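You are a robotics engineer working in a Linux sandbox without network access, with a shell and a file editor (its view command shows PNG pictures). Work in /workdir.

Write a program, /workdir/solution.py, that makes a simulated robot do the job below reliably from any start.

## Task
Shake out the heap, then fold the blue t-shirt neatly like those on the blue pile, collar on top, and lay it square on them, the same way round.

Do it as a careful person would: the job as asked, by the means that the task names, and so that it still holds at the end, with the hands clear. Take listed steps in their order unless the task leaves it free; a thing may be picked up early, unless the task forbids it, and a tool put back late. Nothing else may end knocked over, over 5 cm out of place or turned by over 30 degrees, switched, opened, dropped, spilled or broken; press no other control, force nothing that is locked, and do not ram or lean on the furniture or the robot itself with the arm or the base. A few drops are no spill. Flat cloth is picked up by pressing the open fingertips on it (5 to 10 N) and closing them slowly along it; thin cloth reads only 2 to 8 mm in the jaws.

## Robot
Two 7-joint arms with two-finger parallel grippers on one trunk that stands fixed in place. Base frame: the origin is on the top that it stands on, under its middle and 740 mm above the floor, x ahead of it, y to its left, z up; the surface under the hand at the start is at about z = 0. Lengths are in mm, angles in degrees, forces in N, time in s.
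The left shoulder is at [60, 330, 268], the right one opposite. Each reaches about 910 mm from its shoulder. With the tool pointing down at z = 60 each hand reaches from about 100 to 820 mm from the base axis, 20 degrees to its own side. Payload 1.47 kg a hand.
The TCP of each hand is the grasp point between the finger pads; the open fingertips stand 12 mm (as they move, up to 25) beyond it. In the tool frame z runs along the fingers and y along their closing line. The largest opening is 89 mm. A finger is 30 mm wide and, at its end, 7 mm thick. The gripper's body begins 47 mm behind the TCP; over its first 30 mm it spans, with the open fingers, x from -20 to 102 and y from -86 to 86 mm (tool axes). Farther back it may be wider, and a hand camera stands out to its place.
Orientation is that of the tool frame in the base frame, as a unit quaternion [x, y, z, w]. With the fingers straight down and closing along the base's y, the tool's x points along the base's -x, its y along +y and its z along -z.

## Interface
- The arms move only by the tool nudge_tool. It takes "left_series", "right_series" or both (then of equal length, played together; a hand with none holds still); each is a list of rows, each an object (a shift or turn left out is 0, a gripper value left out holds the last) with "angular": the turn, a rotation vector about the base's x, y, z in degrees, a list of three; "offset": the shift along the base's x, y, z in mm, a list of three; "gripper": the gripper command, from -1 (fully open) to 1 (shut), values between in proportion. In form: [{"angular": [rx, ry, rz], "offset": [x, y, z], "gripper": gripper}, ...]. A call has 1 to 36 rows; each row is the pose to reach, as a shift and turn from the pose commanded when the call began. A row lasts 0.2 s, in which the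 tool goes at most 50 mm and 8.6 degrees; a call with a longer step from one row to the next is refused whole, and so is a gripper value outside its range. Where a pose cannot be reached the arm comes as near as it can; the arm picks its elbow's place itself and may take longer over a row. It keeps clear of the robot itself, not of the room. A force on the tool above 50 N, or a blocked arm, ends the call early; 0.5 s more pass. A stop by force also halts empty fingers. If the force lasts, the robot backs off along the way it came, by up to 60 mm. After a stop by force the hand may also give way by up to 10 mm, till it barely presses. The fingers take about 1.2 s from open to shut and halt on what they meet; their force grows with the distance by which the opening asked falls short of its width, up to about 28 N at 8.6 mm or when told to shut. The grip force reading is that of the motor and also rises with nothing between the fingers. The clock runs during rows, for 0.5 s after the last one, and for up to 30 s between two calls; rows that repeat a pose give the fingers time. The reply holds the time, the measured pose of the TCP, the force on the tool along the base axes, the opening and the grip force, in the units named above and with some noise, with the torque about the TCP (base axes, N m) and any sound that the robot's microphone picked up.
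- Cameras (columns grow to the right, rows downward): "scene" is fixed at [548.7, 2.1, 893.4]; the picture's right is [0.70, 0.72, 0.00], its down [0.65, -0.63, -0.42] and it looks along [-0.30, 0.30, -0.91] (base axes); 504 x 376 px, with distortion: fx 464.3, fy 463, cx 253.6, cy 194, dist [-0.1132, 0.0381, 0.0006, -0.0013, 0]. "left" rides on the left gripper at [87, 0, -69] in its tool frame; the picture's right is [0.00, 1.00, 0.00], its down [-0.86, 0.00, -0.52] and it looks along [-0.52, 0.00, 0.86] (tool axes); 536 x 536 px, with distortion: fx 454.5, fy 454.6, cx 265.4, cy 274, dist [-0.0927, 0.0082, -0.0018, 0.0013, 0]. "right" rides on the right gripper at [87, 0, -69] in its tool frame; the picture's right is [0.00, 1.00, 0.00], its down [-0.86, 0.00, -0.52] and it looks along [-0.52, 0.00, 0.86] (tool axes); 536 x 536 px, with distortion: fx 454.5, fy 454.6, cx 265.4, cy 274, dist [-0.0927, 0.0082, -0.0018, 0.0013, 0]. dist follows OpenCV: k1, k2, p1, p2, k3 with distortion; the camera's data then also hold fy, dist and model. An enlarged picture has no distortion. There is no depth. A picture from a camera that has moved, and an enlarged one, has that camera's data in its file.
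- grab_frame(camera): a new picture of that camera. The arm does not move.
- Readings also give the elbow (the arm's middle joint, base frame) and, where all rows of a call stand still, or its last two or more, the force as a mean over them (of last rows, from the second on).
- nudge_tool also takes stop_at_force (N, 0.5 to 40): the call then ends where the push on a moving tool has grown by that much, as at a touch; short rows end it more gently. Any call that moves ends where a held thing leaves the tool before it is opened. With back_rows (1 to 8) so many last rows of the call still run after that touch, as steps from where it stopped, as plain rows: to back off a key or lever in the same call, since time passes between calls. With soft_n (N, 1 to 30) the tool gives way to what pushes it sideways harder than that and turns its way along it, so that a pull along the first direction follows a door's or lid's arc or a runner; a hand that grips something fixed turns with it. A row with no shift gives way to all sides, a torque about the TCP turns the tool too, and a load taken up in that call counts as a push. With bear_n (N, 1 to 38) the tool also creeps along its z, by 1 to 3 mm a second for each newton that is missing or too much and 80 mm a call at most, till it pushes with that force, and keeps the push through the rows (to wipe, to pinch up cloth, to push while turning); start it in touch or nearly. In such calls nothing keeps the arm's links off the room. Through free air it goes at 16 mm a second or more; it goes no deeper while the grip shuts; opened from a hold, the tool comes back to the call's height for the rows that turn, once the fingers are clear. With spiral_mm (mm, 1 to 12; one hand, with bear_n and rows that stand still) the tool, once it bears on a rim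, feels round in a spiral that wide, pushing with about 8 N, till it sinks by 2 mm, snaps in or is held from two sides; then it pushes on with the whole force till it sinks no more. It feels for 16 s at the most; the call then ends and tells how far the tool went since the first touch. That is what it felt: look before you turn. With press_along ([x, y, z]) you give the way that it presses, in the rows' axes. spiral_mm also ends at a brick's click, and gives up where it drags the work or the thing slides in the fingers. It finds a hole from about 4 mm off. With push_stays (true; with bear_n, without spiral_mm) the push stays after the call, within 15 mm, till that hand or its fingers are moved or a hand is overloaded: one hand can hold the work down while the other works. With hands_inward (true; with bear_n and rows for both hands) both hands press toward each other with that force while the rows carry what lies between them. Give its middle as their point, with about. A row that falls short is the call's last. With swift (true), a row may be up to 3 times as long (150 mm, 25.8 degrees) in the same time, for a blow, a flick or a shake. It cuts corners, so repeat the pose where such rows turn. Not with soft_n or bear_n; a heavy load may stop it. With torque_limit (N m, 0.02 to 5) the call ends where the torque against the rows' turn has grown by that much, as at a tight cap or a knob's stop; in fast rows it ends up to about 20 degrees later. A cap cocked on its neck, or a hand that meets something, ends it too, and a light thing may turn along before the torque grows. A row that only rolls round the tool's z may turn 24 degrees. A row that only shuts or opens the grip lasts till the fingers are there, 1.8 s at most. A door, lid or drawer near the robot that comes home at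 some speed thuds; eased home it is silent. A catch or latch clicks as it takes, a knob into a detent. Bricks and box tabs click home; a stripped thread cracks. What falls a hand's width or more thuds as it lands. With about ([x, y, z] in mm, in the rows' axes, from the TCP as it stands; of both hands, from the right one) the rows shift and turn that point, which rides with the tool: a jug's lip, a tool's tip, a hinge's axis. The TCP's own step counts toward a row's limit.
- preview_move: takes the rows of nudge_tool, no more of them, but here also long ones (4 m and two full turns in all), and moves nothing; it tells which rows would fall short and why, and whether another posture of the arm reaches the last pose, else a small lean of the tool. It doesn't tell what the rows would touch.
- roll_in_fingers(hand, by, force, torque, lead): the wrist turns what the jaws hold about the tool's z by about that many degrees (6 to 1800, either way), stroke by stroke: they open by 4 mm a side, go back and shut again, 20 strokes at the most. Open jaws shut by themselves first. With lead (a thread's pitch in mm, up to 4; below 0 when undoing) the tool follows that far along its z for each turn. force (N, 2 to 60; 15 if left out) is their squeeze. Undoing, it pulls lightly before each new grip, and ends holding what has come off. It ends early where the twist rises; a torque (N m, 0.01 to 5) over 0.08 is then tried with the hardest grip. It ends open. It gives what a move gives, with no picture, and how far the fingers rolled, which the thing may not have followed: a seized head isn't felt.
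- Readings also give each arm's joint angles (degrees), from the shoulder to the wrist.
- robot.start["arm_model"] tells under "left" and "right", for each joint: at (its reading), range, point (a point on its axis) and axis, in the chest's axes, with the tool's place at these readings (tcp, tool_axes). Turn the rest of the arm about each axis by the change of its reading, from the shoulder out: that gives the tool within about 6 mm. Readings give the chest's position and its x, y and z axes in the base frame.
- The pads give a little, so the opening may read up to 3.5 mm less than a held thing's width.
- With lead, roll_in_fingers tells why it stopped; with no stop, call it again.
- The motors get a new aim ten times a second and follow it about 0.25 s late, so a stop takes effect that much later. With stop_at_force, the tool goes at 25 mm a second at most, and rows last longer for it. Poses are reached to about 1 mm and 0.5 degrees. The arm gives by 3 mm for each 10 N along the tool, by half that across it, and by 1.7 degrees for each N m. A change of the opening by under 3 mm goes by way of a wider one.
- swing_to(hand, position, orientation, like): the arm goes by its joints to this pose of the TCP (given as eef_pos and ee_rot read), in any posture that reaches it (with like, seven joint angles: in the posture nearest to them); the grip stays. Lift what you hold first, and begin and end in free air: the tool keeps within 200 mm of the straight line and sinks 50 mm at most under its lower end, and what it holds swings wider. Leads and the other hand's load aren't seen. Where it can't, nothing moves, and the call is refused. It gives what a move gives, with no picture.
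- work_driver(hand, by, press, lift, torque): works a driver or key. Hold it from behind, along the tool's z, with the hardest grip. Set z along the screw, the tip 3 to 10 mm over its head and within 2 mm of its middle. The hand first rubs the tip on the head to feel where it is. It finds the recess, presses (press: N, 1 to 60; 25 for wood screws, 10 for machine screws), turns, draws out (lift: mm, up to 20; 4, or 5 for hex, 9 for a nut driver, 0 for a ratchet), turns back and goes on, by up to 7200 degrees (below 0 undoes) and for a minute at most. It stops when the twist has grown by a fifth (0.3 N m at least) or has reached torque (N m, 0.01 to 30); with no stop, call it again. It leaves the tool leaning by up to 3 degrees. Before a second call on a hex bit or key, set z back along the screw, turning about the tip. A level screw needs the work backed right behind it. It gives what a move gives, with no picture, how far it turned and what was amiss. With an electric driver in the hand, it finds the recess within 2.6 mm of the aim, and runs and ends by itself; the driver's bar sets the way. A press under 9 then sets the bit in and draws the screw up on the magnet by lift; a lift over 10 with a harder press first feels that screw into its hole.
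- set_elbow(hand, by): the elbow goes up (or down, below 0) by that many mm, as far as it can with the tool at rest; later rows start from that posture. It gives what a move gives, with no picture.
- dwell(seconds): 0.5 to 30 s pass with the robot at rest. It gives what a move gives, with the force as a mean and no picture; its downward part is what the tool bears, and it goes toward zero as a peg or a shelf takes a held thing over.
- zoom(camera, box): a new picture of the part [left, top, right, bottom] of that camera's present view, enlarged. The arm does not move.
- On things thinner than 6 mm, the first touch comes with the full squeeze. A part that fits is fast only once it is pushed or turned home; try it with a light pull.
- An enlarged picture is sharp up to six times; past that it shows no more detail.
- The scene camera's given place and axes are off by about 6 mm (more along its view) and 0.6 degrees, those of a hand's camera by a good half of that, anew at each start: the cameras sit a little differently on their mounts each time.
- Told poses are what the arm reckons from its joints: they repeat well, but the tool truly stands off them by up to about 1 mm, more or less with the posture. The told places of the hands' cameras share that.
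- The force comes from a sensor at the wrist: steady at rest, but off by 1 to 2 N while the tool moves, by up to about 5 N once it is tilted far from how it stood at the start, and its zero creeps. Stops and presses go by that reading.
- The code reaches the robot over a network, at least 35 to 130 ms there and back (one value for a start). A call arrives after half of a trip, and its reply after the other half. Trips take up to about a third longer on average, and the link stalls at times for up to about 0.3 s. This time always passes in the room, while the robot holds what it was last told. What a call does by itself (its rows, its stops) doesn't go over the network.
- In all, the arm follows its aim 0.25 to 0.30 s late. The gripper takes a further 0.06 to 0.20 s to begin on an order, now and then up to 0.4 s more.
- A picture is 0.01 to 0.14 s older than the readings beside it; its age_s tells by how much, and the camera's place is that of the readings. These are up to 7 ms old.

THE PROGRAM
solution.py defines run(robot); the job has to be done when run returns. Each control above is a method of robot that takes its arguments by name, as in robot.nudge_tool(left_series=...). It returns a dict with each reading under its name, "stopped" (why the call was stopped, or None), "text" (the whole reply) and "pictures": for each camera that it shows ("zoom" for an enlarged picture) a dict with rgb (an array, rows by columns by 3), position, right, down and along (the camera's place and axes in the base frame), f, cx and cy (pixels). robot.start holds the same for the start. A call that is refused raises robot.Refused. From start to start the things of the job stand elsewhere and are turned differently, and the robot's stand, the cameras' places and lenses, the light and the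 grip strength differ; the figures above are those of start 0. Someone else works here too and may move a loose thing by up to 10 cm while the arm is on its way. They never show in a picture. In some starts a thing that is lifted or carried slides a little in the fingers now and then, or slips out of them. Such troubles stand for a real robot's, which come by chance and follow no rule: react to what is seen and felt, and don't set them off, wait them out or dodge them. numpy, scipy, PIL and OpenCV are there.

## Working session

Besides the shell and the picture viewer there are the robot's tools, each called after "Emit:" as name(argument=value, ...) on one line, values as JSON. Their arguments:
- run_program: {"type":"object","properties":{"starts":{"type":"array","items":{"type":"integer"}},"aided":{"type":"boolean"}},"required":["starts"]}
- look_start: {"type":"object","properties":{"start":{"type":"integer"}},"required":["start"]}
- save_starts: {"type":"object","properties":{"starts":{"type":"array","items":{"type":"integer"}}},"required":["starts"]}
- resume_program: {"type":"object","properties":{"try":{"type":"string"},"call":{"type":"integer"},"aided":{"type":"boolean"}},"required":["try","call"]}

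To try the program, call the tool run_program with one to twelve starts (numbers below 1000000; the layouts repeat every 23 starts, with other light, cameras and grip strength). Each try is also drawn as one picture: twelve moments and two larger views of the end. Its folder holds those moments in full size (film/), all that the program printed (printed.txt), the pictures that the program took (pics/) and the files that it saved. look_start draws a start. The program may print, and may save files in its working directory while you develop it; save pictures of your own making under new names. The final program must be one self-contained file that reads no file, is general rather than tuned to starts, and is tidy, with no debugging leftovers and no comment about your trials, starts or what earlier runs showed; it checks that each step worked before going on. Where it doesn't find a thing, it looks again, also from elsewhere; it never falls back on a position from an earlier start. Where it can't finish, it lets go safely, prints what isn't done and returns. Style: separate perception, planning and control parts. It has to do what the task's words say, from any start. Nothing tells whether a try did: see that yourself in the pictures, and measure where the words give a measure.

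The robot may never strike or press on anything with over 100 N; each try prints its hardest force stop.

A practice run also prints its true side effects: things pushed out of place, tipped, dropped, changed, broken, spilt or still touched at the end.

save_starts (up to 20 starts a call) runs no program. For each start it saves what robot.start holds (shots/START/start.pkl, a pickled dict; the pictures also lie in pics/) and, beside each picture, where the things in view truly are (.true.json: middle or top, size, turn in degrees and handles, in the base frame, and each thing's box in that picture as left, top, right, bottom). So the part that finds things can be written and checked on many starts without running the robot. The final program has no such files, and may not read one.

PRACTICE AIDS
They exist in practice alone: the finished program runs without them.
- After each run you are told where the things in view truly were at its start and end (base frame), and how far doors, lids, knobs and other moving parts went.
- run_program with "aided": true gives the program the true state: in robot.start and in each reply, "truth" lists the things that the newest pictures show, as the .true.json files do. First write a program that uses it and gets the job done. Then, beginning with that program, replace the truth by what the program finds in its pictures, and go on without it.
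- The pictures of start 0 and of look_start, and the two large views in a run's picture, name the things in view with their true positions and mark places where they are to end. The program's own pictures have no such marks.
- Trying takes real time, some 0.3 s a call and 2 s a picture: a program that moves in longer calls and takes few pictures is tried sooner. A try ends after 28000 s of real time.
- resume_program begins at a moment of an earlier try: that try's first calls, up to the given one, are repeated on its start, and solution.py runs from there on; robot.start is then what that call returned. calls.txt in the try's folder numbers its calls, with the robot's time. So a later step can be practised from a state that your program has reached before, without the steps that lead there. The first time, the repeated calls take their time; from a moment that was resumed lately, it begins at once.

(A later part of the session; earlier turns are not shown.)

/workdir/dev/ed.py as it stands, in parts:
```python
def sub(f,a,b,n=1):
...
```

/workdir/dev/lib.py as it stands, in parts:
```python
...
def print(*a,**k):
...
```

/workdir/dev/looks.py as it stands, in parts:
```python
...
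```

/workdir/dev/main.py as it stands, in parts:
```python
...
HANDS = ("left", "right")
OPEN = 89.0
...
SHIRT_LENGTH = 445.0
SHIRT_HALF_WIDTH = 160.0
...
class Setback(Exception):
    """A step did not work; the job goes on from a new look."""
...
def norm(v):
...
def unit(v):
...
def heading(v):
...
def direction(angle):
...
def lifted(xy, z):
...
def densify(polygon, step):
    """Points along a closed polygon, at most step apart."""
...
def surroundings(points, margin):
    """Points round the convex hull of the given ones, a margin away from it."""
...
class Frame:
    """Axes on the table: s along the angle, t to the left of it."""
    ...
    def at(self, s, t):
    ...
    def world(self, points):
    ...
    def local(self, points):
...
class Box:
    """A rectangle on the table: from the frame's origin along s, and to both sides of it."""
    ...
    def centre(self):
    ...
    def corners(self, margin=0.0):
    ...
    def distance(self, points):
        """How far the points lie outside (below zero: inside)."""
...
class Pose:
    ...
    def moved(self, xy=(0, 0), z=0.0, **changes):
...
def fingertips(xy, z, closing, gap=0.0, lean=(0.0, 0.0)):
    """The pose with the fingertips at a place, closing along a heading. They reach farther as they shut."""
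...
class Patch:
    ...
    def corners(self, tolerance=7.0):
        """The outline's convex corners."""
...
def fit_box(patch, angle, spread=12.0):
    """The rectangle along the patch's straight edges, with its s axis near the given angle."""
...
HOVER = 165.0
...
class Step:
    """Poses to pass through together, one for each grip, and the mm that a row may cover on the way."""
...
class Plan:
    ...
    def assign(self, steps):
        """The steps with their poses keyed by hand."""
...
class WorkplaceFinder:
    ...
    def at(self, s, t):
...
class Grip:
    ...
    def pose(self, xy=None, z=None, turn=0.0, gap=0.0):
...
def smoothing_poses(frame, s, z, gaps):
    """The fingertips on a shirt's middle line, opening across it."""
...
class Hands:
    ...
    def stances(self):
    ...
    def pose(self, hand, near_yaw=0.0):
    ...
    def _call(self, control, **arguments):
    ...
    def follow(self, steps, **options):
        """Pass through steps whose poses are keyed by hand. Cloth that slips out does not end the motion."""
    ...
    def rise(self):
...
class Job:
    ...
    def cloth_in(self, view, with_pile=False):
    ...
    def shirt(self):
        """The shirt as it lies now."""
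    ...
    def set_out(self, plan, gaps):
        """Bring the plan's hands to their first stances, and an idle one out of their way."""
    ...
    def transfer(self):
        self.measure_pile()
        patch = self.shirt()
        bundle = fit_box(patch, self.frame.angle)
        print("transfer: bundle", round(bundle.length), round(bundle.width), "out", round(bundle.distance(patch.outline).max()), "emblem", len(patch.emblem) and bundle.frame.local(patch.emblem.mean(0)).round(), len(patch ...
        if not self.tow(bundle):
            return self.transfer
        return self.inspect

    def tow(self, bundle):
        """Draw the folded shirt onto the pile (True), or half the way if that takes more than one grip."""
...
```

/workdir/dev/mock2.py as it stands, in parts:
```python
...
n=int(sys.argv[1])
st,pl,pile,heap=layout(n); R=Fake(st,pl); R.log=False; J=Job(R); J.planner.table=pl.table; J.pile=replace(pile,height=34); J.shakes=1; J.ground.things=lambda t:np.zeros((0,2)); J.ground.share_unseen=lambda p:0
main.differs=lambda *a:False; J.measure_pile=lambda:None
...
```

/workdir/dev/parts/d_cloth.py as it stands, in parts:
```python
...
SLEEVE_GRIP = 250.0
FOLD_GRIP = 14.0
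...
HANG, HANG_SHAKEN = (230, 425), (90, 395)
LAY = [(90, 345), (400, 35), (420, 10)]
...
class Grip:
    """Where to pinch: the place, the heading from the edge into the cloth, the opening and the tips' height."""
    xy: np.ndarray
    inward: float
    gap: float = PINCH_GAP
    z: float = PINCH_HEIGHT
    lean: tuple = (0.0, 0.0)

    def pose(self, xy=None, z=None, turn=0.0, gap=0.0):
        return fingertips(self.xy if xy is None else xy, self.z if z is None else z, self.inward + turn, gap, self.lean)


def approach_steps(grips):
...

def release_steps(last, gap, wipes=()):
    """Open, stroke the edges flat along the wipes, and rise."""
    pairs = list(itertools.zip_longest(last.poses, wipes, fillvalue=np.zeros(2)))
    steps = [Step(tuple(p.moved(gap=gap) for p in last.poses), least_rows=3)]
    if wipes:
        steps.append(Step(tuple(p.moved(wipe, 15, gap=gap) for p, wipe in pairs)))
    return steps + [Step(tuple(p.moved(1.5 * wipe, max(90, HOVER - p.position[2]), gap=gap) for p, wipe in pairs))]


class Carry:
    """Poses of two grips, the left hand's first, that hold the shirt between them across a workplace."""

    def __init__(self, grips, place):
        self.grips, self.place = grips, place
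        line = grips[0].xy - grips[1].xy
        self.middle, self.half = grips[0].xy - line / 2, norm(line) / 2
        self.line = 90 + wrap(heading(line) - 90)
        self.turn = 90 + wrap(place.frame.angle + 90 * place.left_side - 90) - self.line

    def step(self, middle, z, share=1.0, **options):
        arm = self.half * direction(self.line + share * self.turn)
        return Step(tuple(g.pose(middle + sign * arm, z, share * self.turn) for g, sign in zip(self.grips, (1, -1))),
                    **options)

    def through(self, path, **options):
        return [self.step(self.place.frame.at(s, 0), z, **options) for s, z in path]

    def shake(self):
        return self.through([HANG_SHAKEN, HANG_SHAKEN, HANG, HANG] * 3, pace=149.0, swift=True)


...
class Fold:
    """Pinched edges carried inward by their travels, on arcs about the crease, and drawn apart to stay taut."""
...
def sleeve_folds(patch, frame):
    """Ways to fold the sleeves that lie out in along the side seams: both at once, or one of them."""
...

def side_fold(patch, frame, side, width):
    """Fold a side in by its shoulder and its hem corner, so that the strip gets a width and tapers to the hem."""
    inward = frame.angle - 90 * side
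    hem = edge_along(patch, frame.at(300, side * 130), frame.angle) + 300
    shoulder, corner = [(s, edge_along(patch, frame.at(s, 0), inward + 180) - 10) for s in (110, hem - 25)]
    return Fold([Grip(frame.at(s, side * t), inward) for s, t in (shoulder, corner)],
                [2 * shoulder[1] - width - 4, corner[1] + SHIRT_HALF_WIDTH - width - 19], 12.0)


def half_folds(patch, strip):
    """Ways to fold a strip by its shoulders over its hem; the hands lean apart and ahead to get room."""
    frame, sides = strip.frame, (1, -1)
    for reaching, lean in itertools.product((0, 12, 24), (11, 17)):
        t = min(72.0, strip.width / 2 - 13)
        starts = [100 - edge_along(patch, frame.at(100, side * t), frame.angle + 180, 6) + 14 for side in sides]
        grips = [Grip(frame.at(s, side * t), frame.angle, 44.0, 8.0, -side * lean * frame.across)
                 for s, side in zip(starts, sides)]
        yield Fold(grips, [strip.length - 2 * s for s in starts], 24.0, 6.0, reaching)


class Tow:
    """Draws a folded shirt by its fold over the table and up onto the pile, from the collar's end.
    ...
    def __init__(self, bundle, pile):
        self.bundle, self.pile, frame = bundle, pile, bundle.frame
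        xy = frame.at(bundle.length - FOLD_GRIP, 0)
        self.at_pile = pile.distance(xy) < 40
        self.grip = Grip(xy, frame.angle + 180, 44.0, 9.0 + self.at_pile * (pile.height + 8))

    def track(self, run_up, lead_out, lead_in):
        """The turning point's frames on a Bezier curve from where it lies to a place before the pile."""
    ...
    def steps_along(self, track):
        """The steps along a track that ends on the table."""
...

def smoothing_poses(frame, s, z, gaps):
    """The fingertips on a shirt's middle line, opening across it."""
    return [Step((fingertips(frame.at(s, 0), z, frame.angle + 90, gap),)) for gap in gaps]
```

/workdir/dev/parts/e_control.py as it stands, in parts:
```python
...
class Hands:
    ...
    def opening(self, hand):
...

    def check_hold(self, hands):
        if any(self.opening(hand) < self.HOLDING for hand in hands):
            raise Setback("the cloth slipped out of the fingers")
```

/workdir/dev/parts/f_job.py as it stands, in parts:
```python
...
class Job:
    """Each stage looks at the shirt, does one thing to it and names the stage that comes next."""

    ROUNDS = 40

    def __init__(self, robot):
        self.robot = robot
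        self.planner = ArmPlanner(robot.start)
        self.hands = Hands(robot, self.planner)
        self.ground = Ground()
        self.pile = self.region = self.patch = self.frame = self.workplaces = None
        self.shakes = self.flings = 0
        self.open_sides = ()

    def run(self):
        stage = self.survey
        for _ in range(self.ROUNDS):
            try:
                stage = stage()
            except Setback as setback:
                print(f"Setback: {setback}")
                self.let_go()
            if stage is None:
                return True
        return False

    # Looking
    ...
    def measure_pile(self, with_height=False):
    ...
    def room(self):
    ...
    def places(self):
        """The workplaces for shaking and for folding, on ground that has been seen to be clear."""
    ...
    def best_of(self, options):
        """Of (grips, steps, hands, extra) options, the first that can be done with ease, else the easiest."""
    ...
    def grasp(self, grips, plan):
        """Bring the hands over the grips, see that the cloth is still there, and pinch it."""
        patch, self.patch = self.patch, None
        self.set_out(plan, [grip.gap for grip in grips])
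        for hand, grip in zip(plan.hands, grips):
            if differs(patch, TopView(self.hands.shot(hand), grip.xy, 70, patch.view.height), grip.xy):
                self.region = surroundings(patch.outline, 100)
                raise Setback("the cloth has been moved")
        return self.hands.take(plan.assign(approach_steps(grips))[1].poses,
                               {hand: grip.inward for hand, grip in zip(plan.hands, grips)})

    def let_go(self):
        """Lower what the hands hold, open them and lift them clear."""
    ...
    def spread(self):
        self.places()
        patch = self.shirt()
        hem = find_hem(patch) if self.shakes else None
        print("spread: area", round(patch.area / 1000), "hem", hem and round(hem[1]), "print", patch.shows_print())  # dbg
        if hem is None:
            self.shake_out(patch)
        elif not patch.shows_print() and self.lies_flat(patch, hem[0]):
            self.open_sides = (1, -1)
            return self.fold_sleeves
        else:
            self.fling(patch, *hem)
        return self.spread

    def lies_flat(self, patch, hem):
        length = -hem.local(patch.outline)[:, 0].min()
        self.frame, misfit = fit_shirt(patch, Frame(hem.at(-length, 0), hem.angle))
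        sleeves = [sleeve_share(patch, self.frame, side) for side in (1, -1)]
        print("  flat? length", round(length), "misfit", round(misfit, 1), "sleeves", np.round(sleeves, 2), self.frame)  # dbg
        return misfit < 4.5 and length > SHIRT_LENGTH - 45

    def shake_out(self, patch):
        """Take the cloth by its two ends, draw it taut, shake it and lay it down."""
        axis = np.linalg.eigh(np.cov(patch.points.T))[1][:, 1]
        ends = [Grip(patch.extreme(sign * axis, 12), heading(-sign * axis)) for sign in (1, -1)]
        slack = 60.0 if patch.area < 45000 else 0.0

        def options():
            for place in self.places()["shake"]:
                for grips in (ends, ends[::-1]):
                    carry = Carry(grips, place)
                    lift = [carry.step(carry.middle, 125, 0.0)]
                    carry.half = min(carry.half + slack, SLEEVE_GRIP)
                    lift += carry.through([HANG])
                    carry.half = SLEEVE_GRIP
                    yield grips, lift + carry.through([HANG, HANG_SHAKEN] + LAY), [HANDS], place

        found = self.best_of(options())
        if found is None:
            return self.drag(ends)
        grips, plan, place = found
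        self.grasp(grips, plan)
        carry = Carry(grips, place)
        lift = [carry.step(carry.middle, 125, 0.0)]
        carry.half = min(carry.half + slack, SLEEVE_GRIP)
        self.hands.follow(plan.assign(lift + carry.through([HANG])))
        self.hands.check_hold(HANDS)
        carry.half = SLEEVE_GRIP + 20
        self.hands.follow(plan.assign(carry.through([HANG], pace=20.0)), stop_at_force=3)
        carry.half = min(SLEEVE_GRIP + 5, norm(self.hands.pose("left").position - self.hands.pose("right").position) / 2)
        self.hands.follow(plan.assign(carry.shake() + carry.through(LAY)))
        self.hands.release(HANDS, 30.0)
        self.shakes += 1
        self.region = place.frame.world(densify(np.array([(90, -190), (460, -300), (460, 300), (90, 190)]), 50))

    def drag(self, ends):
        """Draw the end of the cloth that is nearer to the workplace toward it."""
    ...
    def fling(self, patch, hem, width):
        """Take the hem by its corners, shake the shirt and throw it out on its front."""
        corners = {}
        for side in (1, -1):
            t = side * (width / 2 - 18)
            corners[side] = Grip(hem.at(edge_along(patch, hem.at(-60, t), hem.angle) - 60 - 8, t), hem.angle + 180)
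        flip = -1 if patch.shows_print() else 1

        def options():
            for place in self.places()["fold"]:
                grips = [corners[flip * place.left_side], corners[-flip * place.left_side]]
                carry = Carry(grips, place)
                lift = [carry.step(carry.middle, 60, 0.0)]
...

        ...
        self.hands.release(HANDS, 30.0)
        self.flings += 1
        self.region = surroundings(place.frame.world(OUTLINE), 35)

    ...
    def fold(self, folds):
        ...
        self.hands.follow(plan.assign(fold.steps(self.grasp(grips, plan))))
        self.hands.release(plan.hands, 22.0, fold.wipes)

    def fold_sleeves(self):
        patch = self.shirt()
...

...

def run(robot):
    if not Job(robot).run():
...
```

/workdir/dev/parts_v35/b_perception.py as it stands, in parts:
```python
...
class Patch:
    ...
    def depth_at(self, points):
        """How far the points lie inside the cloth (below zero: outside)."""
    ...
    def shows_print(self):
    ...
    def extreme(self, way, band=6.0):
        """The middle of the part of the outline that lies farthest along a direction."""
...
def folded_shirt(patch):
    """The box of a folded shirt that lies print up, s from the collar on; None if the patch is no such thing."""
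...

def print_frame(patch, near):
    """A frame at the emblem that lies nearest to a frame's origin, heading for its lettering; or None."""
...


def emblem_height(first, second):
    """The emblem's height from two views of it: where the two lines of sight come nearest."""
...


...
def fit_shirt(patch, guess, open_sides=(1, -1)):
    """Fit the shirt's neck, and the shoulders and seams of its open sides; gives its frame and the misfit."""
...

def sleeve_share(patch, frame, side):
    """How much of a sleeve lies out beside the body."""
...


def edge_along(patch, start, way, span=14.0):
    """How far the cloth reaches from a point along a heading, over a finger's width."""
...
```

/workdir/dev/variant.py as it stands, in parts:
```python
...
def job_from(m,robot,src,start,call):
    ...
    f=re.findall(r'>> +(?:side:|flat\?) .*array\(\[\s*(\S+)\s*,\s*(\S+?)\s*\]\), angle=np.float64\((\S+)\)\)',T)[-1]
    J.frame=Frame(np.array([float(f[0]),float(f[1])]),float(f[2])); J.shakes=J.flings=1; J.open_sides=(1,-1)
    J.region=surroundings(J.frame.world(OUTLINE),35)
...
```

```bash
cd /workdir/dev; cat > expt.py <<'EOF'
from main import *
import main
def aspect(J):
    view=J.view(densify(J.pile.corners(45),50),J.pile.height+18,1.5)[1]; p=J.cloth_in(view,with_pile=True)[0]
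    e=J.pile.frame.local(p.emblem); sd=e.std(0); l=J.pile.frame.local(p.outline)
    main.print('inspect: aspect',round(sd[1]/sd[0],2),'emblem',e.mean(0).round(),len(e)*2.25,'s',l[:,0].min().round(),(l[:,0].max()-J.pile.length).round(),'t',(l[:,1].min()+J.pile.width/2).round(),(l[:,1].max()-J.pile.width/2).round())
    return e.mean(0)
def creeping(H,way):
    def pinch(hands):
        series={}
        for hand in hands:
            g0=H.gaps[hand]; k=np.linspace(0,1,6)[[0,0,1,2,3,4,5,5,5]]
            series[hand+'_series']=[{'gripper':float(1-2*g0*(1-x)/OPEN),'angular':[0,0,0.3*(i%2)],'offset':[*(way*np.clip(k[max(i-1,0)],0,1)).tolist(),0]} for i,x in enumerate(k)]
            H.gaps[hand]=0.0
        H._call(H.robot.nudge_tool,bear_n=6,**series)
    H.pinch=pinch
def spread(J,s,t,g0,g1,force=2,dz=0):
    frame=Frame(J.pile.frame.at(0,t),J.pile.frame.angle); floor=J.pile.height+6; H=J.hands
    rehearsal=smoothing_poses(frame,s,HOVER-20,[g0])+smoothing_poses(frame,s,floor,[g0,OPEN])
    plan=J.planner.plan(rehearsal,H.stances()); hand=plan.hands[0]
    J.set_out(plan,[g0]); H.follow(plan.assign(smoothing_poses(frame,s,floor+42,[g0])))
    touch=plan.assign([replace(rehearsal[1],pace=10.0)]); H.follow(touch,stop_at_force=force)
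    z=floor+H.pose(hand).position[2]-touch[0].poses[hand].position[2]; main.print('contact',round(z-floor))
    H.follow(plan.assign(smoothing_poses(frame,s,z+dz,list(np.linspace(g0,g1,int((g1-g0)/6)+1)[1:])+[g1,g1]))); H.rise()
def bundle_of(J):
    J.frame=Frame(J.frame.at(450,0),J.frame.angle+180); J.region=densify(Box(J.frame,220,180).corners(50),50)
    b=fit_box(J.shirt(),J.frame.angle); main.print('transfer:',b); return b
EOF
cat > resume.py <<'EOF'
from expt import *
SRC='039_start2424'; CALL=113
def go(J):
    b=bundle_of(J); creeping(J.hands,-18*b.frame.along)
    J.tow(replace(b)); e=aspect(J)
    spread(J,105,e[1],30,89); e=aspect(J)
    spread(J,150,e[1],50,80); e=aspect(J)
EOF
```

```text
(no output)
```

Emit:
resume_program(try="039_start2424", call=113, aided=true)

```text
start 2424: the program ran to its end; ended at 268 s after 32 calls; force stops 0; side effects: none; picture: runs/041_start2424/film.png
truly, at the start (base frame, mm): blue t-shirt middle [601.0, 273.0, 36.0], its own corners (two of the hem, then the upper outer ends) [[550.0, 333.0, 2.0], [605.0, 286.0, 2.0], [562.0, 177.0, 1.0], [628.0, 369.0, 1.0]], the middle of its top edge [646.0, 203.0, 5.0], 19% lying open; folded blue t-shirt middle [369.0, 480.0, 31.0], turned -142.0 degrees; folded blue t-shirt middle [373.0, 470.0, 10.0], turned -145.0 degrees
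truly, at the end (base frame, mm): blue t-shirt middle [362.0, 491.0, 55.0], its own corners (two of the hem, then the upper outer ends) [[420.0, 436.0, 54.0], [389.0, 425.0, 49.0], [350.0, 428.0, 56.0], [419.0, 506.0, 70.0]], the middle of its top edge [434.0, 406.0, 43.0], 27% lying open; folded blue t-shirt middle [368.0, 481.0, 31.0], turned -142.0 degrees; folded blue t-shirt middle [373.0, 470.0, 10.0], turned -145.0 degrees
```

```bash
cd /workdir/dev; grep '>>' ../runs/041_start2424/log.txt | cut -c1-200; python3 seq.py 360 041; python3 truth.py 041
```

```text
>> transfer: Box(frame=Frame(origin=array([573.27307389, -97.88154798]), angle=np.float64(137.31138685372866)), length=np.float64(230.8175247691471), width=np.float64(195.04492952934058), height=0.0)
>>   plan ('left',) (0,) 89
>> pinch {'left': 4.5}
>> inspect: aspect 0.89 emblem [132.  -0.] 5699.25 s 1.0 7.0 t -7.0 5.0
>> contact 13
>> inspect: aspect 1.04 emblem [130.  -1.] 6266.25 s 2.0 9.0 t -13.0 10.0
>> contact 15
>> inspect: aspect 1.01 emblem [131.   1.] 6437.25 s 2.0 9.0 t -12.0 12.0
2424 [173, 188] top 84 | [185, 190] top 82 | [186, 191] top 80 corners [[102, 89], [-88, 97], [-85, -90], [112, -87]] pile moved 1.0
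{'centre': [362.0, 491.0, 55.0], 'corners': [[235.0, 507.0, 53.0], [346.0, 352.0, 64.0], [491.0, 469.0, 63.0], [368.0, 623.0, 58.0]], 'top_z': 80.0, 'own_corners': [[420.0, 436.0, 54.0], [389.0, 425.0, 49.0], [350.0, 428.0, 56.0], [419.0, 506.0, 70.0]], 'lies_open': 0.27, 'neck': [434.0, 406.0, 43.0]}
```

View /workdir/view/a.png

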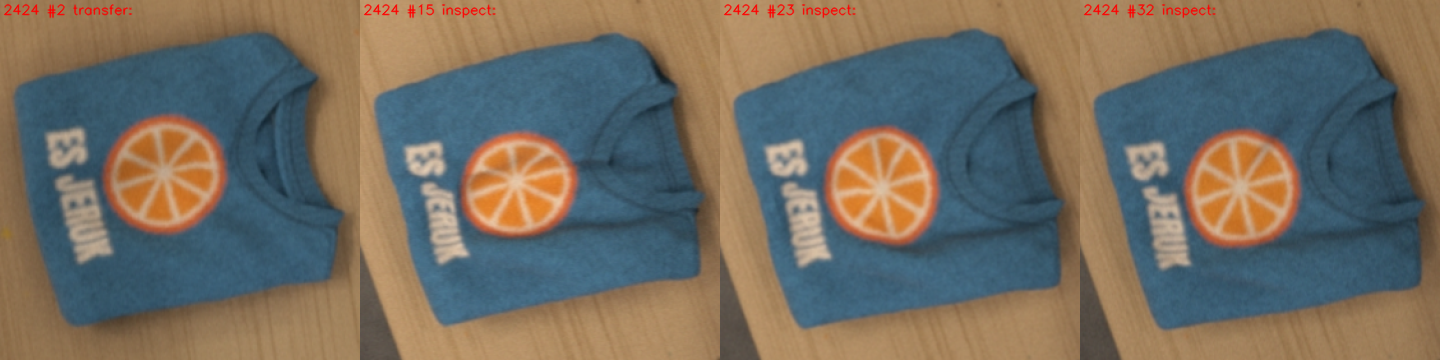

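```bash
cd /workdir/dev; cp -r parts parts_v41; python3 - <<'EOF'
from ed import sub
# perception
s=open('parts/b_perception.py').read()
a=s.index('def print_frame'); b=s.index('def emblem_height'); s=s[:a]+s[b:]
a=s.index('def sleeve_share'); b=s.index('def edge_along'); s=s[:a]+s[b:]
s=s.rstrip('\n')+'''


def shape_flaw(patch, box, pile, length):
    """What keeps folded cloth in its box from having a length and the pile's width, or None."""
    if not -10 < box.width - pile.width < 28:
        return "its width is not that of the pile"
    if abs(box.length - length) > 0.12 * length:
        return "its length does not suit the pile"
    if np.abs(box.frame.local(patch.outline)[:, 1]).max() > box.width / 2 + 14:
        return "a piece of it sticks out"
    return None


@dataclass
class Stacking:
    """How a shirt lies on the pile: its emblem's place, how far a ridge narrows that, and its overhang."""
    emblem: np.ndarray
    slack: float
    skew: float
    overhang: float

    @staticmethod
    def of(patch, pile):
        if min(len(patch.emblem), len(patch.lettering)) == 0:
            return None
        emblem, outline = pile.frame.local(patch.emblem), pile.frame.local(patch.outline)
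        along, across = emblem.std(0)
        skew = heading(pile.frame.local(patch.lettering).mean(0) - emblem.mean(0))
        overhang = (np.abs(outline - [pile.length / 2, 0]) - [pile.length / 2, pile.width / 2]).max()
        return Stacking(emblem.mean(0), 4 * (along - across), skew, overhang)

    def flaw(self):
        if self.overhang > 24:
            return "it hangs over the pile's edge"
        if abs(self.emblem[1]) > 18 or abs(self.skew) > 14 or not 100 < self.emblem[0] < 148:
            return "it does not lie square on the pile"
        return "it is rumpled" if abs(self.slack) > 16 else None


'''
open('parts/b_perception.py','w').write(s)
# cloth
sub('d','''the opening and the tips' height."""''','''the opening and the tips' height.

    The hand creeps inward as it shuts, by as much as the inner finger is not to pull at the top layer.
    """''')
sub('d','''    lean: tuple = (0.0, 0.0)

''','''    lean: tuple = (0.0, 0.0)
    creep: float = 0.0

''')
sub('d','''def release_steps(last, gap, wipes=()):
    """Open, stroke the edges flat along the wipes, and rise."""
    pairs = list(itertools.zip_longest(last.poses, wipes, fillvalue=np.zeros(2)))
    steps = [Step(tuple(p.moved(gap=gap) for p in last.poses), least_rows=3)]
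''','''def release_steps(last, gap, wipes=(), shift=(0.0, 0.0)):
    """Open while moving by shift, stroke the edges flat along the wipes, and rise."""
    steps = [Step(tuple(p.moved(shift, gap=gap) for p in last.poses), least_rows=3)]
    pairs = list(itertools.zip_longest(steps[0].poses, wipes, fillvalue=np.zeros(2)))
''')
sub('d','''class Carry:''','''def shaking_grips(patch, dice=None):
    """Pairs of grips to shake the cloth by: its two ends, and before them corners by chance if dice are given."""
    axis = np.linalg.eigh(np.cov(patch.points.T))[1][:, 1]
    pairs = [[Grip(patch.extreme(sign * axis, 12), heading(-sign * axis)) for sign in (1, -1)]]
    if dice is None:
        return pairs
    inward = [(p, heading(patch.points[norm(patch.points - p) < 45].mean(0) - p)) for p in patch.corners()]
    grips = [Grip(p + 8 * direction(way), way) for p, way in inward]
    apart = [[a, b] for a, b in itertools.combinations(grips, 2) if 220 < norm(a.xy - b.xy) < 2 * SLEEVE_GRIP]
    return [apart[i] for i in dice.permutation(len(apart))[:3]] + pairs


class Carry:''')
s=open('parts/d_cloth.py').read()
a=s.index('def side_fold('); b=s.index('def half_folds')
s=s[:a]+'''def side_fold(patch, frame, side, width):
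    """Fold a side in by its shoulder and its hem corner, toward a strip of a width that tapers to the hem."""
    inward = frame.angle - 90 * side
    hem = edge_along(patch, frame.at(300, side * 130), frame.angle) + 300
    shoulder, corner = [(s, edge_along(patch, frame.at(s, 0), inward + 180) - 10) for s in (110, hem - 25)]
    opposite = np.mean([edge_along(patch, frame.at(s, 0), inward) for s in (110, 180, 250)])
    crease = width / 2 + (np.clip(width / 2 - opposite, -8, 8) if opposite < 120 else 0.0)
    return Fold([Grip(frame.at(s, side * t), inward) for s, t in (shoulder, corner)],
                [2 * (shoulder[1] - crease) - 7, corner[1] + SHIRT_HALF_WIDTH - 2 * crease - 24], 12.0)


'''+s[b:]
open('parts/d_cloth.py','w').write(s)
sub('d','9.0 + self.at_pile * (pile.height + 8))','9.0 + self.at_pile * (pile.height + 8), creep=16.0)')
sub('d','''def smoothing_poses(frame, s, z, gaps):
    """The fingertips on a shirt's middle line, opening across it."""
    return [Step((fingertips(frame.at(s, 0), z, frame.angle + 90, gap),)) for gap in gaps]''','''def smoothing_steps(frame, z, gaps):
    """The fingertips at a frame's origin, opening across it."""
    return [Step((fingertips(frame.origin, z, frame.angle + 90, gap),)) for gap in gaps]''')
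# control
s=open('parts/e_control.py').read()
a=s.index('    def pinch('); b=s.index('    def check_hold')
s=s[:a]+'''    def pinch(self, grips):
        """Press the open fingertips on the cloth and shut them slowly along it."""
        series, shares = {}, np.array([0, 0, 0, 0.2, 0.4, 0.6, 0.8, 1, 1, 1])
        for hand, grip in grips.items():
            series[hand + "_series"] = [{"gripper": float(1 - 2 * grip.gap * (1 - shut) / OPEN),
                                         "offset": lifted(grip.creep * crept * direction(grip.inward), 0).tolist(),
                                         "angular": [0, 0, 0.3 * (i % 2)]}
                                        for i, (shut, crept) in enumerate(zip(shares[1:], shares))]
            self.gaps[hand] = 0.0
        self._call(self.robot.nudge_tool, bear_n=6, **series)

    def take(self, down, grips):
        """Go down to poses keyed by hand and pinch. A hand with a poor hold tries again deeper; tells by how much."""
        deeper = dict.fromkeys(down, 0.0)
        for attempt in range(3):
            if attempt:
                self.follow([Step({hand: self.pose(hand, pose.yaw).moved(z=4, gap=pose.gap) for hand, pose in down.items()},
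                                  least_rows=2),
                             Step({hand: pose.moved(z=25) for hand, pose in down.items()})])
                down = {hand: pose.moved(7 * direction(grips[hand].inward)) for hand, pose in down.items()}
                deeper.update({hand: 7.0 * attempt for hand in down})
            self.follow([Step(down)])
            self.pinch({hand: grips[hand] for hand in down})
            print("pinch", {hand: self.opening(hand) for hand in down})  # dbg
            down = {hand: pose for hand, pose in down.items() if self.opening(hand) < self.FIRM}
            if not down:
                break
        if any(self.opening(hand) < self.HOLDING for hand in down):
            raise Setback("the fingers got no hold of the cloth")
        return list(deeper.values())

    def release(self, hands, gap, **manner):
        steps = release_steps(Step(tuple(self.pose(hand) for hand in hands)), gap, **manner)
        self.follow([replace(step, poses=dict(zip(hands, step.poses))) for step in steps])

'''+s[b:]
open('parts/e_control.py','w').write(s)
# job
sub('f','''        self.shakes = self.flings = 0
        self.open_sides = ()

    def run(self):
        stage = self.survey
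        for _ in range(self.ROUNDS):
            try:
                stage = stage()
            except Setback as setback:
                print(f"Setback: {setback}")
                self.let_go()
            if stage is None:
                return True
        return False
''','''        self.shakes = self.smoothings = 0
        self.flung = self.on_pile = False
        self.open_sides = ()
        self.dice = np.random.default_rng(0)

    def run(self):
        stage, setbacks = self.survey, 0
        for _ in range(self.ROUNDS):
            try:
                stage, setbacks = stage(), 0
            except Setback as setback:
                print(f"Setback: {setback}")
                self.let_go()
                setbacks += 1
                if setbacks == 3 and stage != self.survey:
                    stage, setbacks = self.start_over("the last step failed three times"), 0
            if stage is None:
                return True
        return False

    def start_over(self, reason):
        print(f"Starting over: {reason}.")
        self.flung = False
        self.shakes += 1
        return self.take_off if self.on_pile else self.spread
''')
sub('f','''        return self.hands.take(plan.assign(approach_steps(grips))[1].poses,
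                               {hand: grip.inward for hand, grip in zip(plan.hands, grips)})''','''        return self.hands.take(plan.assign(approach_steps(grips))[1].poses, dict(zip(plan.hands, grips)))''')
sub('f','elif not patch.shows_print() and self.lies_flat','elif self.flung and not patch.shows_print() and self.lies_flat')
sub('f','''        sleeves = [sleeve_share(patch, self.frame, side) for side in (1, -1)]
        print("  flat? length", round(length), "misfit", round(misfit, 1), "sleeves", np.round(sleeves, 2), self.frame)  # dbg
        return misfit < 4.5 and''','''        print("  flat? length", round(length), "misfit", round(misfit, 1), self.frame)  # dbg
        return misfit < 5.0 and''')
s=open('parts/f_job.py').read()
a=s.index('    def shake_out'); b=s.index('        self.hands.follow(plan.assign(lift + carry.through([HANG])))')
s=s[:a]+'''    def shake_out(self, patch):
        """Take the cloth at two places, draw it taut, shake it and lay it down."""
        pairs = shaking_grips(patch, self.dice if self.shakes > 1 and self.shakes % 3 else None)
        slack = 60.0 if patch.area < 45000 else 0.0

        def options():
            for pair, place, order in itertools.product(pairs, self.places()["shake"], (1, -1)):
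                carry = Carry(pair[::order], place)
                lift = [carry.step(carry.middle, 125, 0.0)]
                carry.half = min(carry.half + slack, SLEEVE_GRIP)
                lift += carry.through([HANG])
                carry.half = SLEEVE_GRIP
                yield carry.grips, lift + carry.through([HANG, HANG_SHAKEN] + LAY), [HANDS], (lift, carry)

        found = self.best_of(options())
        if found is None:
            return self.drag(pairs[-1])
        grips, plan, (lift, carry) = found
        self.grasp(grips, plan)
        self.shakes, self.flung = self.shakes + 1, False
        self.hands.follow(plan.assign(lift))
'''+s[b:].split('\n',1)[1]
s=s.replace('''        self.shakes += 1
        self.region = place.frame.world(densify(np.array([(90''','''        self.region = carry.place.frame.world(densify(np.array([(90''')
s=s.replace('self.flings += 1','self.flung = True')
s=s.replace('self.hands.release(plan.hands, 22.0, fold.wipes)','self.hands.release(plan.hands, 22.0, wipes=fold.wipes)')
a=s.index('    def fold_sleeves'); b=s.index('def run(robot)')
s=s[:a]+'''    def still_flat(self, patch):
        self.frame, misfit = fit_shirt(patch, self.frame, self.open_sides)
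        print("side: misfit", round(misfit, 1), self.frame)  # dbg
        return misfit < 8 and not patch.shows_print()

    def fold_sleeves(self):
        patch = self.shirt()
        if not self.still_flat(patch):
            return self.start_over("the shirt no longer lies flat")
        folds = sleeve_folds(patch, self.frame)
        if not folds:
            return self.fold_side
        self.fold(folds)
        return self.fold_sleeves

    def fold_side(self):
        patch = self.shirt()
        if not self.still_flat(patch):
            return self.start_over("the shirt no longer lies flat")
        self.fold([side_fold(patch, self.frame, self.open_sides[0], self.pile.width + 3)])
        self.open_sides = self.open_sides[1:]
        return self.fold_side if self.open_sides else self.fold_half

    def fold_half(self):
        patch = self.shirt()
        strip = fit_box(patch, self.frame.angle)
        frame = strip.frame
        print("half: strip", round(strip.length), round(strip.width), "out", round(strip.distance(patch.outline).max()), [(s, round(edge_along(patch, frame.at(s, 0), frame.angle + 90)), round(edge_along(patch, frame.at(s, 0), frame.angle - 90))) for s in (60, 130, 200, 300, 400)])  # dbg
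        flaw = shape_flaw(patch, strip, self.pile, SHIRT_LENGTH)
        if flaw:
            return self.start_over(flaw)
        self.fold(half_folds(patch, strip))
        self.region = densify(Box(Frame(frame.at(strip.length / 2, 0), frame.angle), strip.length / 2, strip.width).corners(50), 50)
        return self.transfer

    # Stacking

    def transfer(self):
        self.measure_pile()
        patch = self.shirt()
        bundle = folded_shirt(patch)
        if bundle is None:
            print("transfer: none")  # dbg
            return self.start_over("the last fold went awry")
        print("transfer: bundle", round(bundle.length), round(bundle.width), "out", round(bundle.distance(patch.outline).max()), "emblem", len(patch.emblem) and bundle.frame.local(patch.emblem.mean(0)).round(), len(patch.emblem) * 4)  # dbg
        flaw = shape_flaw(patch, bundle, self.pile, self.pile.length + 6)
        if flaw:
            return self.start_over(flaw)
        self.tow(bundle)
        return self.inspect if self.on_pile else self.transfer

    def tow(self, bundle):
        """Draw the folded shirt onto the pile, or half the way if that takes more than one grip."""
        tow = Tow(bundle, self.pile)
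        tracks = tow.tracks(self.room())

        def best(ways):
            return self.best_of(([tow.grip], steps + release_steps(steps[-1], 35.0), None, steps) for steps in ways)

        whole = best(map(tow.steps_onto_pile, tracks))
        found = whole or best(tow.steps_along(track[:len(track) // 2]) for track in tracks if len(track) > 8)
        if found is None:
            raise Setback("the pile is out of reach")
        grips, plan, steps = found
        self.grasp(grips, plan)
        self.hands.follow(plan.assign(steps[:-1]))
        self.hands.check_hold(plan.hands)
        self.hands.follow(plan.assign(steps[-1:]), stop_at_force=2.5)
        end = steps[-1].poses[0]
        ahead = Frame(end.position[:2], end.yaw - 90)
        self.hands.release(plan.hands, 35.0, shift=tow.grip.creep * ahead.along)
        self.region = densify(replace(bundle, frame=Frame(ahead.at(FOLD_GRIP - bundle.length, 0), ahead.angle)).corners(50), 50)
        self.on_pile, self.smoothings = whole is not None, 0

    def pile_top(self):
        """The cloth that lies on the pile, together with the pile."""
        for margin in (45, 150):
            view = self.view(densify(self.pile.corners(margin), 50), self.pile.height + 18, 1.5)[1]
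            patches = [p for p in self.cloth_in(view, with_pile=True) if p.depth_at(self.pile.centre[None])[0] > 0]
            if patches and (patches[0].whole or margin > 45):
                return patches[0]
        raise Setback("the pile is not where it was")

    def inspect(self):
        patch = self.pile_top()
        stacking = Stacking.of(patch, self.pile)
        if stacking is None:
            return self.start_over("the print does not show")
        box, local = fit_box(patch, self.pile.frame.angle), self.pile.frame.local(patch.outline)  # dbg
        print("inspect: box", round(box.length), round(box.width), round(box.frame.angle - self.pile.frame.angle, 1), "s", local[:, 0].min().round(), (local[:, 0].max() - self.pile.length).round(), "t", (local[:, 1].min() + self.pile.width / 2).round(), (local[:, 1].max() - self.pile.width / 2).round(), "emblem", stacking.emblem.round(), round(len(patch.emblem) * 2.25), "slack", round(stacking.slack), "skew", round(stacking.skew))  # dbg
        if stacking.slack > 4 and stacking.overhang < 24 and self.smoothings < 2:
            self.smooth(stacking)
            return self.inspect
        return self.start_over(stacking.flaw()) if stacking.flaw() else None

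    def smooth(self, stacking):
        """Set the fingertips lightly on both sides of the ridge and spread them."""
        frame = Frame(self.pile.frame.world(stacking.emblem + [25 * self.smoothings - 25, 0]), self.pile.frame.angle)
        floor, gap = self.pile.height + 6, np.interp(stacking.slack, (4, 12), (56, 32))
        self.smoothings += 1
        rehearsal = smoothing_steps(frame, HOVER - 20, [gap]) + smoothing_steps(frame, floor, [gap, OPEN])
        plan = self.planner.plan(rehearsal, self.hands.stances())
        if plan.margin < 0:
            return
        hand = plan.hands[0]
        self.set_out(plan, [gap])
        self.hands.follow(plan.assign(smoothing_steps(frame, floor + 42, [gap])))
        touch = plan.assign([replace(rehearsal[1], pace=10.0)])
        self.hands.follow(touch, stop_at_force=2)
        z = floor + self.hands.pose(hand).position[2] - touch[0].poses[hand].position[2]
        print("  contact", round(z - floor))  # dbg
        self.hands.follow(plan.assign(smoothing_steps(frame, z, [*np.arange(gap + 6, OPEN, 6), OPEN, OPEN, OPEN])))
        self.hands.rise()

    def take_off(self):
        """Lift the shirt off the pile by its near end and lay it on the table."""
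        self.patch = self.pile_top()
        pile, middle = self.pile, self.places()["shake"][0].frame.at(260, 0)
        end = self.patch.extreme(-pile.frame.along, 15) + 12 * pile.frame.along
        grip = Grip(end, pile.frame.angle, 44.0, 9.0 + (pile.height + 8) * (pile.distance(end) < 30))
        before = pile.frame.at(-120, 0)
        beyond = middle + 120 * unit(middle - before)
        steps = [Step((grip.pose(xy, z),)) for xy, z in ((end, 250), (before, 420), (middle, 380), (beyond, 30))]
        found = self.best_of([([grip], steps, None, None)])
        if found is None:
            raise Setback("the pile is out of reach")
        plan = found[1]
        self.grasp([grip], plan)
        self.hands.follow(plan.assign(steps))
        self.hands.check_hold(plan.hands)
        self.hands.release(plan.hands, 30.0)
        self.on_pile = False
        self.measure_pile()
        self.region = surroundings(np.array([middle]), 230)
        return self.spread


'''+s[b:]
s=s.replace('ROUNDS = 40','ROUNDS = 70')
open('parts/f_job.py','w').write(s)
EOF
./build.sh; sed -i 's/J.shakes=J.flings=1/J.shakes=1; J.flung=True/' variant.py; sed -i 's/J.shakes=1;/J.shakes=1; J.flung=True;/' mock2.py; python3 mock2.py 10 0 | tail -22; cat > resume.py <<'EOF'
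from expt import *
SRC='039_start2424'; CALL=113
def go(J):
    J.frame=Frame(J.frame.at(450,0),J.frame.angle+180); J.region=densify(Box(J.frame,220,180).corners(50),50)
    st=J.transfer
    while st: st=st()
    st=J.start_over('test')
    for i in range(12):
        try: st=st()
        except Setback as e: main.print('Setback',e); J.let_go()
        if st==J.fold_sleeves: break
EOF
```

```text
places 0 [([243.0, 275.0], np.float64(322.5), 23), ([566.0, -25.0], np.float64(157.5), 1), ([223.0, 237.0], np.float64(315.0), 8)] [0, 0]
spread: area 141 hem 314 print False
  flat? length 439 misfit 3.2 Frame(origin=array([239.16131677, 241.19951396]), angle=np.float64(-50.61925919050532))
== fold_sleeves 2.5 t 6 999
side: misfit 3.1 Frame(origin=array([237.77538979, 239.17524871]), angle=np.float64(-50.1174750436478))
sleeves [[118.0, -222.0]]
  plan ('left',) (180,) 26
pinch {'left': 4}
== fold_sleeves 0.4 t 18 25.8902602458476
side: misfit 3.2 Frame(origin=array([239.12146677, 241.26654212]), angle=np.float64(-50.63477854288601))
  plan ('left', 'right') (0, 180) 30
pinch {'left': 4, 'right': 4}
== fold_side 0.6 t 35 12.41199182998588
half: strip 444 179 out 4 [(60, 89, 92), (130, 90, 89), (200, 90, 89), (300, 88, 89), (400, 86, 89)]
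  plan ('left', 'right') (0, 0) 17
pinch {'left': 4, 'right': 4}
== transfer 0.7 t 55 12.41199182998588
transfer: bundle 221 188 out 4 emblem [125.  -5.] 6316
  plan ('left',) (0,) 62
pinch {'left': 4}
== <lambda> 1.3 t 83 12.41199182998588
Frame(origin=array([239.12146677, 241.26654212]), angle=np.float64(-50.63477854288601)) Frame(origin=array([433.68869844, 385.97689599]), angle=-224.0)
```

Emit:
resume_program(try="039_start2424", call=113, aided=true)

```text
start 2424: the program ran to its end; ended at 628 s after 209 calls; force stops 0; side effects: none; picture: runs/042_start2424/film.png
truly, at the start (base frame, mm): blue t-shirt middle [601.0, 273.0, 36.0], its own corners (two of the hem, then the upper outer ends) [[550.0, 333.0, 2.0], [605.0, 286.0, 2.0], [562.0, 177.0, 1.0], [628.0, 369.0, 1.0]], the middle of its top edge [646.0, 203.0, 5.0], 19% lying open; folded blue t-shirt middle [369.0, 480.0, 31.0], turned -142.0 degrees; folded blue t-shirt middle [373.0, 470.0, 10.0], turned -145.0 degrees
truly, at the end (base frame, mm): blue t-shirt middle [546.0, 30.0, 11.0], its own corners (two of the hem, then the upper outer ends) [[713.0, 242.0, 19.0], [486.0, 158.0, 2.0], [413.0, -175.0, 1.0], [504.0, 31.0, 23.0]], the middle of its top edge [409.0, 1.0, 2.0], 46% lying open
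```

```bash
cd /workdir/dev; grep '>>\|Error' ../runs/042_start2424/log.txt | cut -c1-200; python3 seq.py 300 042; python3 truth.py 042
```

```text
>> pile [371. 481.] 128.1 218 178 31
>> transfer: bundle 231 195 out 2 emblem [126.  -4.] 7036
>>   plan ('left',) (0,) 89
>> pinch {'left': 5.2}
>> inspect: box 221 182 -4.0 s 3.0 10.0 t -1.0 17.0 emblem [139.   3.] 5458 slack 18 skew -5
>>   contact 15
>> inspect: box 220 194 -2.5 s 3.0 8.0 t -6.0 23.0 emblem [136.   3.] 5940 slack -5 skew -5
>> Starting over: test.
>> places 0 [([243.0, 275.0], np.float64(322.5), 23), ([586.0, -25.0], np.float64(157.5), 17), ([223.0, 237.0], np.float64(315.0), 14)] [0, 0]
>>   plan ('left',) (180,) 76
>> pinch {'left': 0.0}
>> pinch {'left': 4.5}
>> pile [371. 482.] 128.0 218 178 31
>> places 0 [([243.0, 275.0], np.float64(322.5), 23), ([586.0, -25.0], np.float64(157.5), 17), ([223.0, 237.0], np.float64(315.0), 14)] [0, 0]
>> spread: area 26 hem None print True
>>   plan ('left', 'right') (0, 0) 27
>> pinch {'left': 2.8, 'right': 3.2}
>> Setback stopped in row 11 (right hand): the held thing left the tool; the commanded pose is now the measured one
>> spread: area 29 hem None print True
>>   plan () () -999
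>>   plan ('left', 'right') (180, 180) -78
>>   plan () () -999
>>   plan ('left', 'right') (180, 180) -80
>>   plan ('left',) (0,) 72
>> pinch {'left': 3.2}
>> spread: area 35 hem None print True
>>   plan () () -999
>>   plan ('left', 'right') (0, 180) -8
>>   plan () () -999
>>   plan ('left', 'right') (180, 180) -8
>>   plan ('right',) (180,) 84
>> pinch {'right': 2.8}
>> spread: area 43 hem None print True
>>   plan () () -999
>>   plan ('left', 'right') (0, 0) 27
>> pinch {'left': 3.2, 'right': 3.5}
>> spread: area 75 hem None print True
>>   plan () () -999
>>   plan ('left', 'right') (180, 0) -54
>>   plan () () -999
>>   plan ('left', 'right') (180, 0) -68
>>   plan ('left', 'right') (0, 0) 6
>> pinch {'left': 3.5, 'right': 3.5}
>> spread: area 118 hem 278 print False
>>   plan () () -999
>>   plan ('left', 'right') (0, 180) 9
>> pinch {'left': 3.2, 'right': 3.2}
>> spread: area 72 hem None print False
>>   plan ('left', 'right') (0, 0) 22
>> pinch {'left': 2.5, 'right': 4.0}
>> spread: area 72 hem None print False
>>   plan () () -999
>>   plan ('left', 'right') (0, 0) 25
>> pinch {'left': 3.2, 'right': 3.2}
>> spread: area 89 hem None print False
>>   plan () () -999
>>   plan ('left', 'right') (180, 0) -112
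>>   plan () () -999
>>   plan ('left', 'right') (0, 0) -102
>>   plan () () -999
>>   plan ('left', 'right') (180, 0) 27
>> pinch {'left': 4.0, 'right': 3.2}
>> spread: area 64 hem None print False
>>   plan ('left', 'right') (0, 0) 18
>> pinch {'left': 2.5, 'right': 3.5}
>> spread: area 66 hem None print False
>>   plan ('left', 'right') (0, 180) 13
>> pinch {'left': 4.5, 'right': 4.0}
2424 [201, 325] top 33 | [142, 412] top 34 | [186, 417] top 32 corners [[-387, -105], [-373, 312], [-556, 344], [-455, -124]] pile moved 1.0
{'centre': [538.0, 40.0, 10.0], 'corners': [[689.0, 241.0, 9.0], [352.0, -5.0, 4.0], [439.0, -169.0, 11.0], [746.0, 199.0, 15.0]], 'top_z': 32.0, 'own_corners': [[720.0, 237.0, 25.0], [488.0, 163.0, 2.0], [426.0, -163.0, 3.0], [490.0, 39.0, 25.0]], 'lies_open': 0.46, 'neck': [392.0, -1.0, 2.0]}
```

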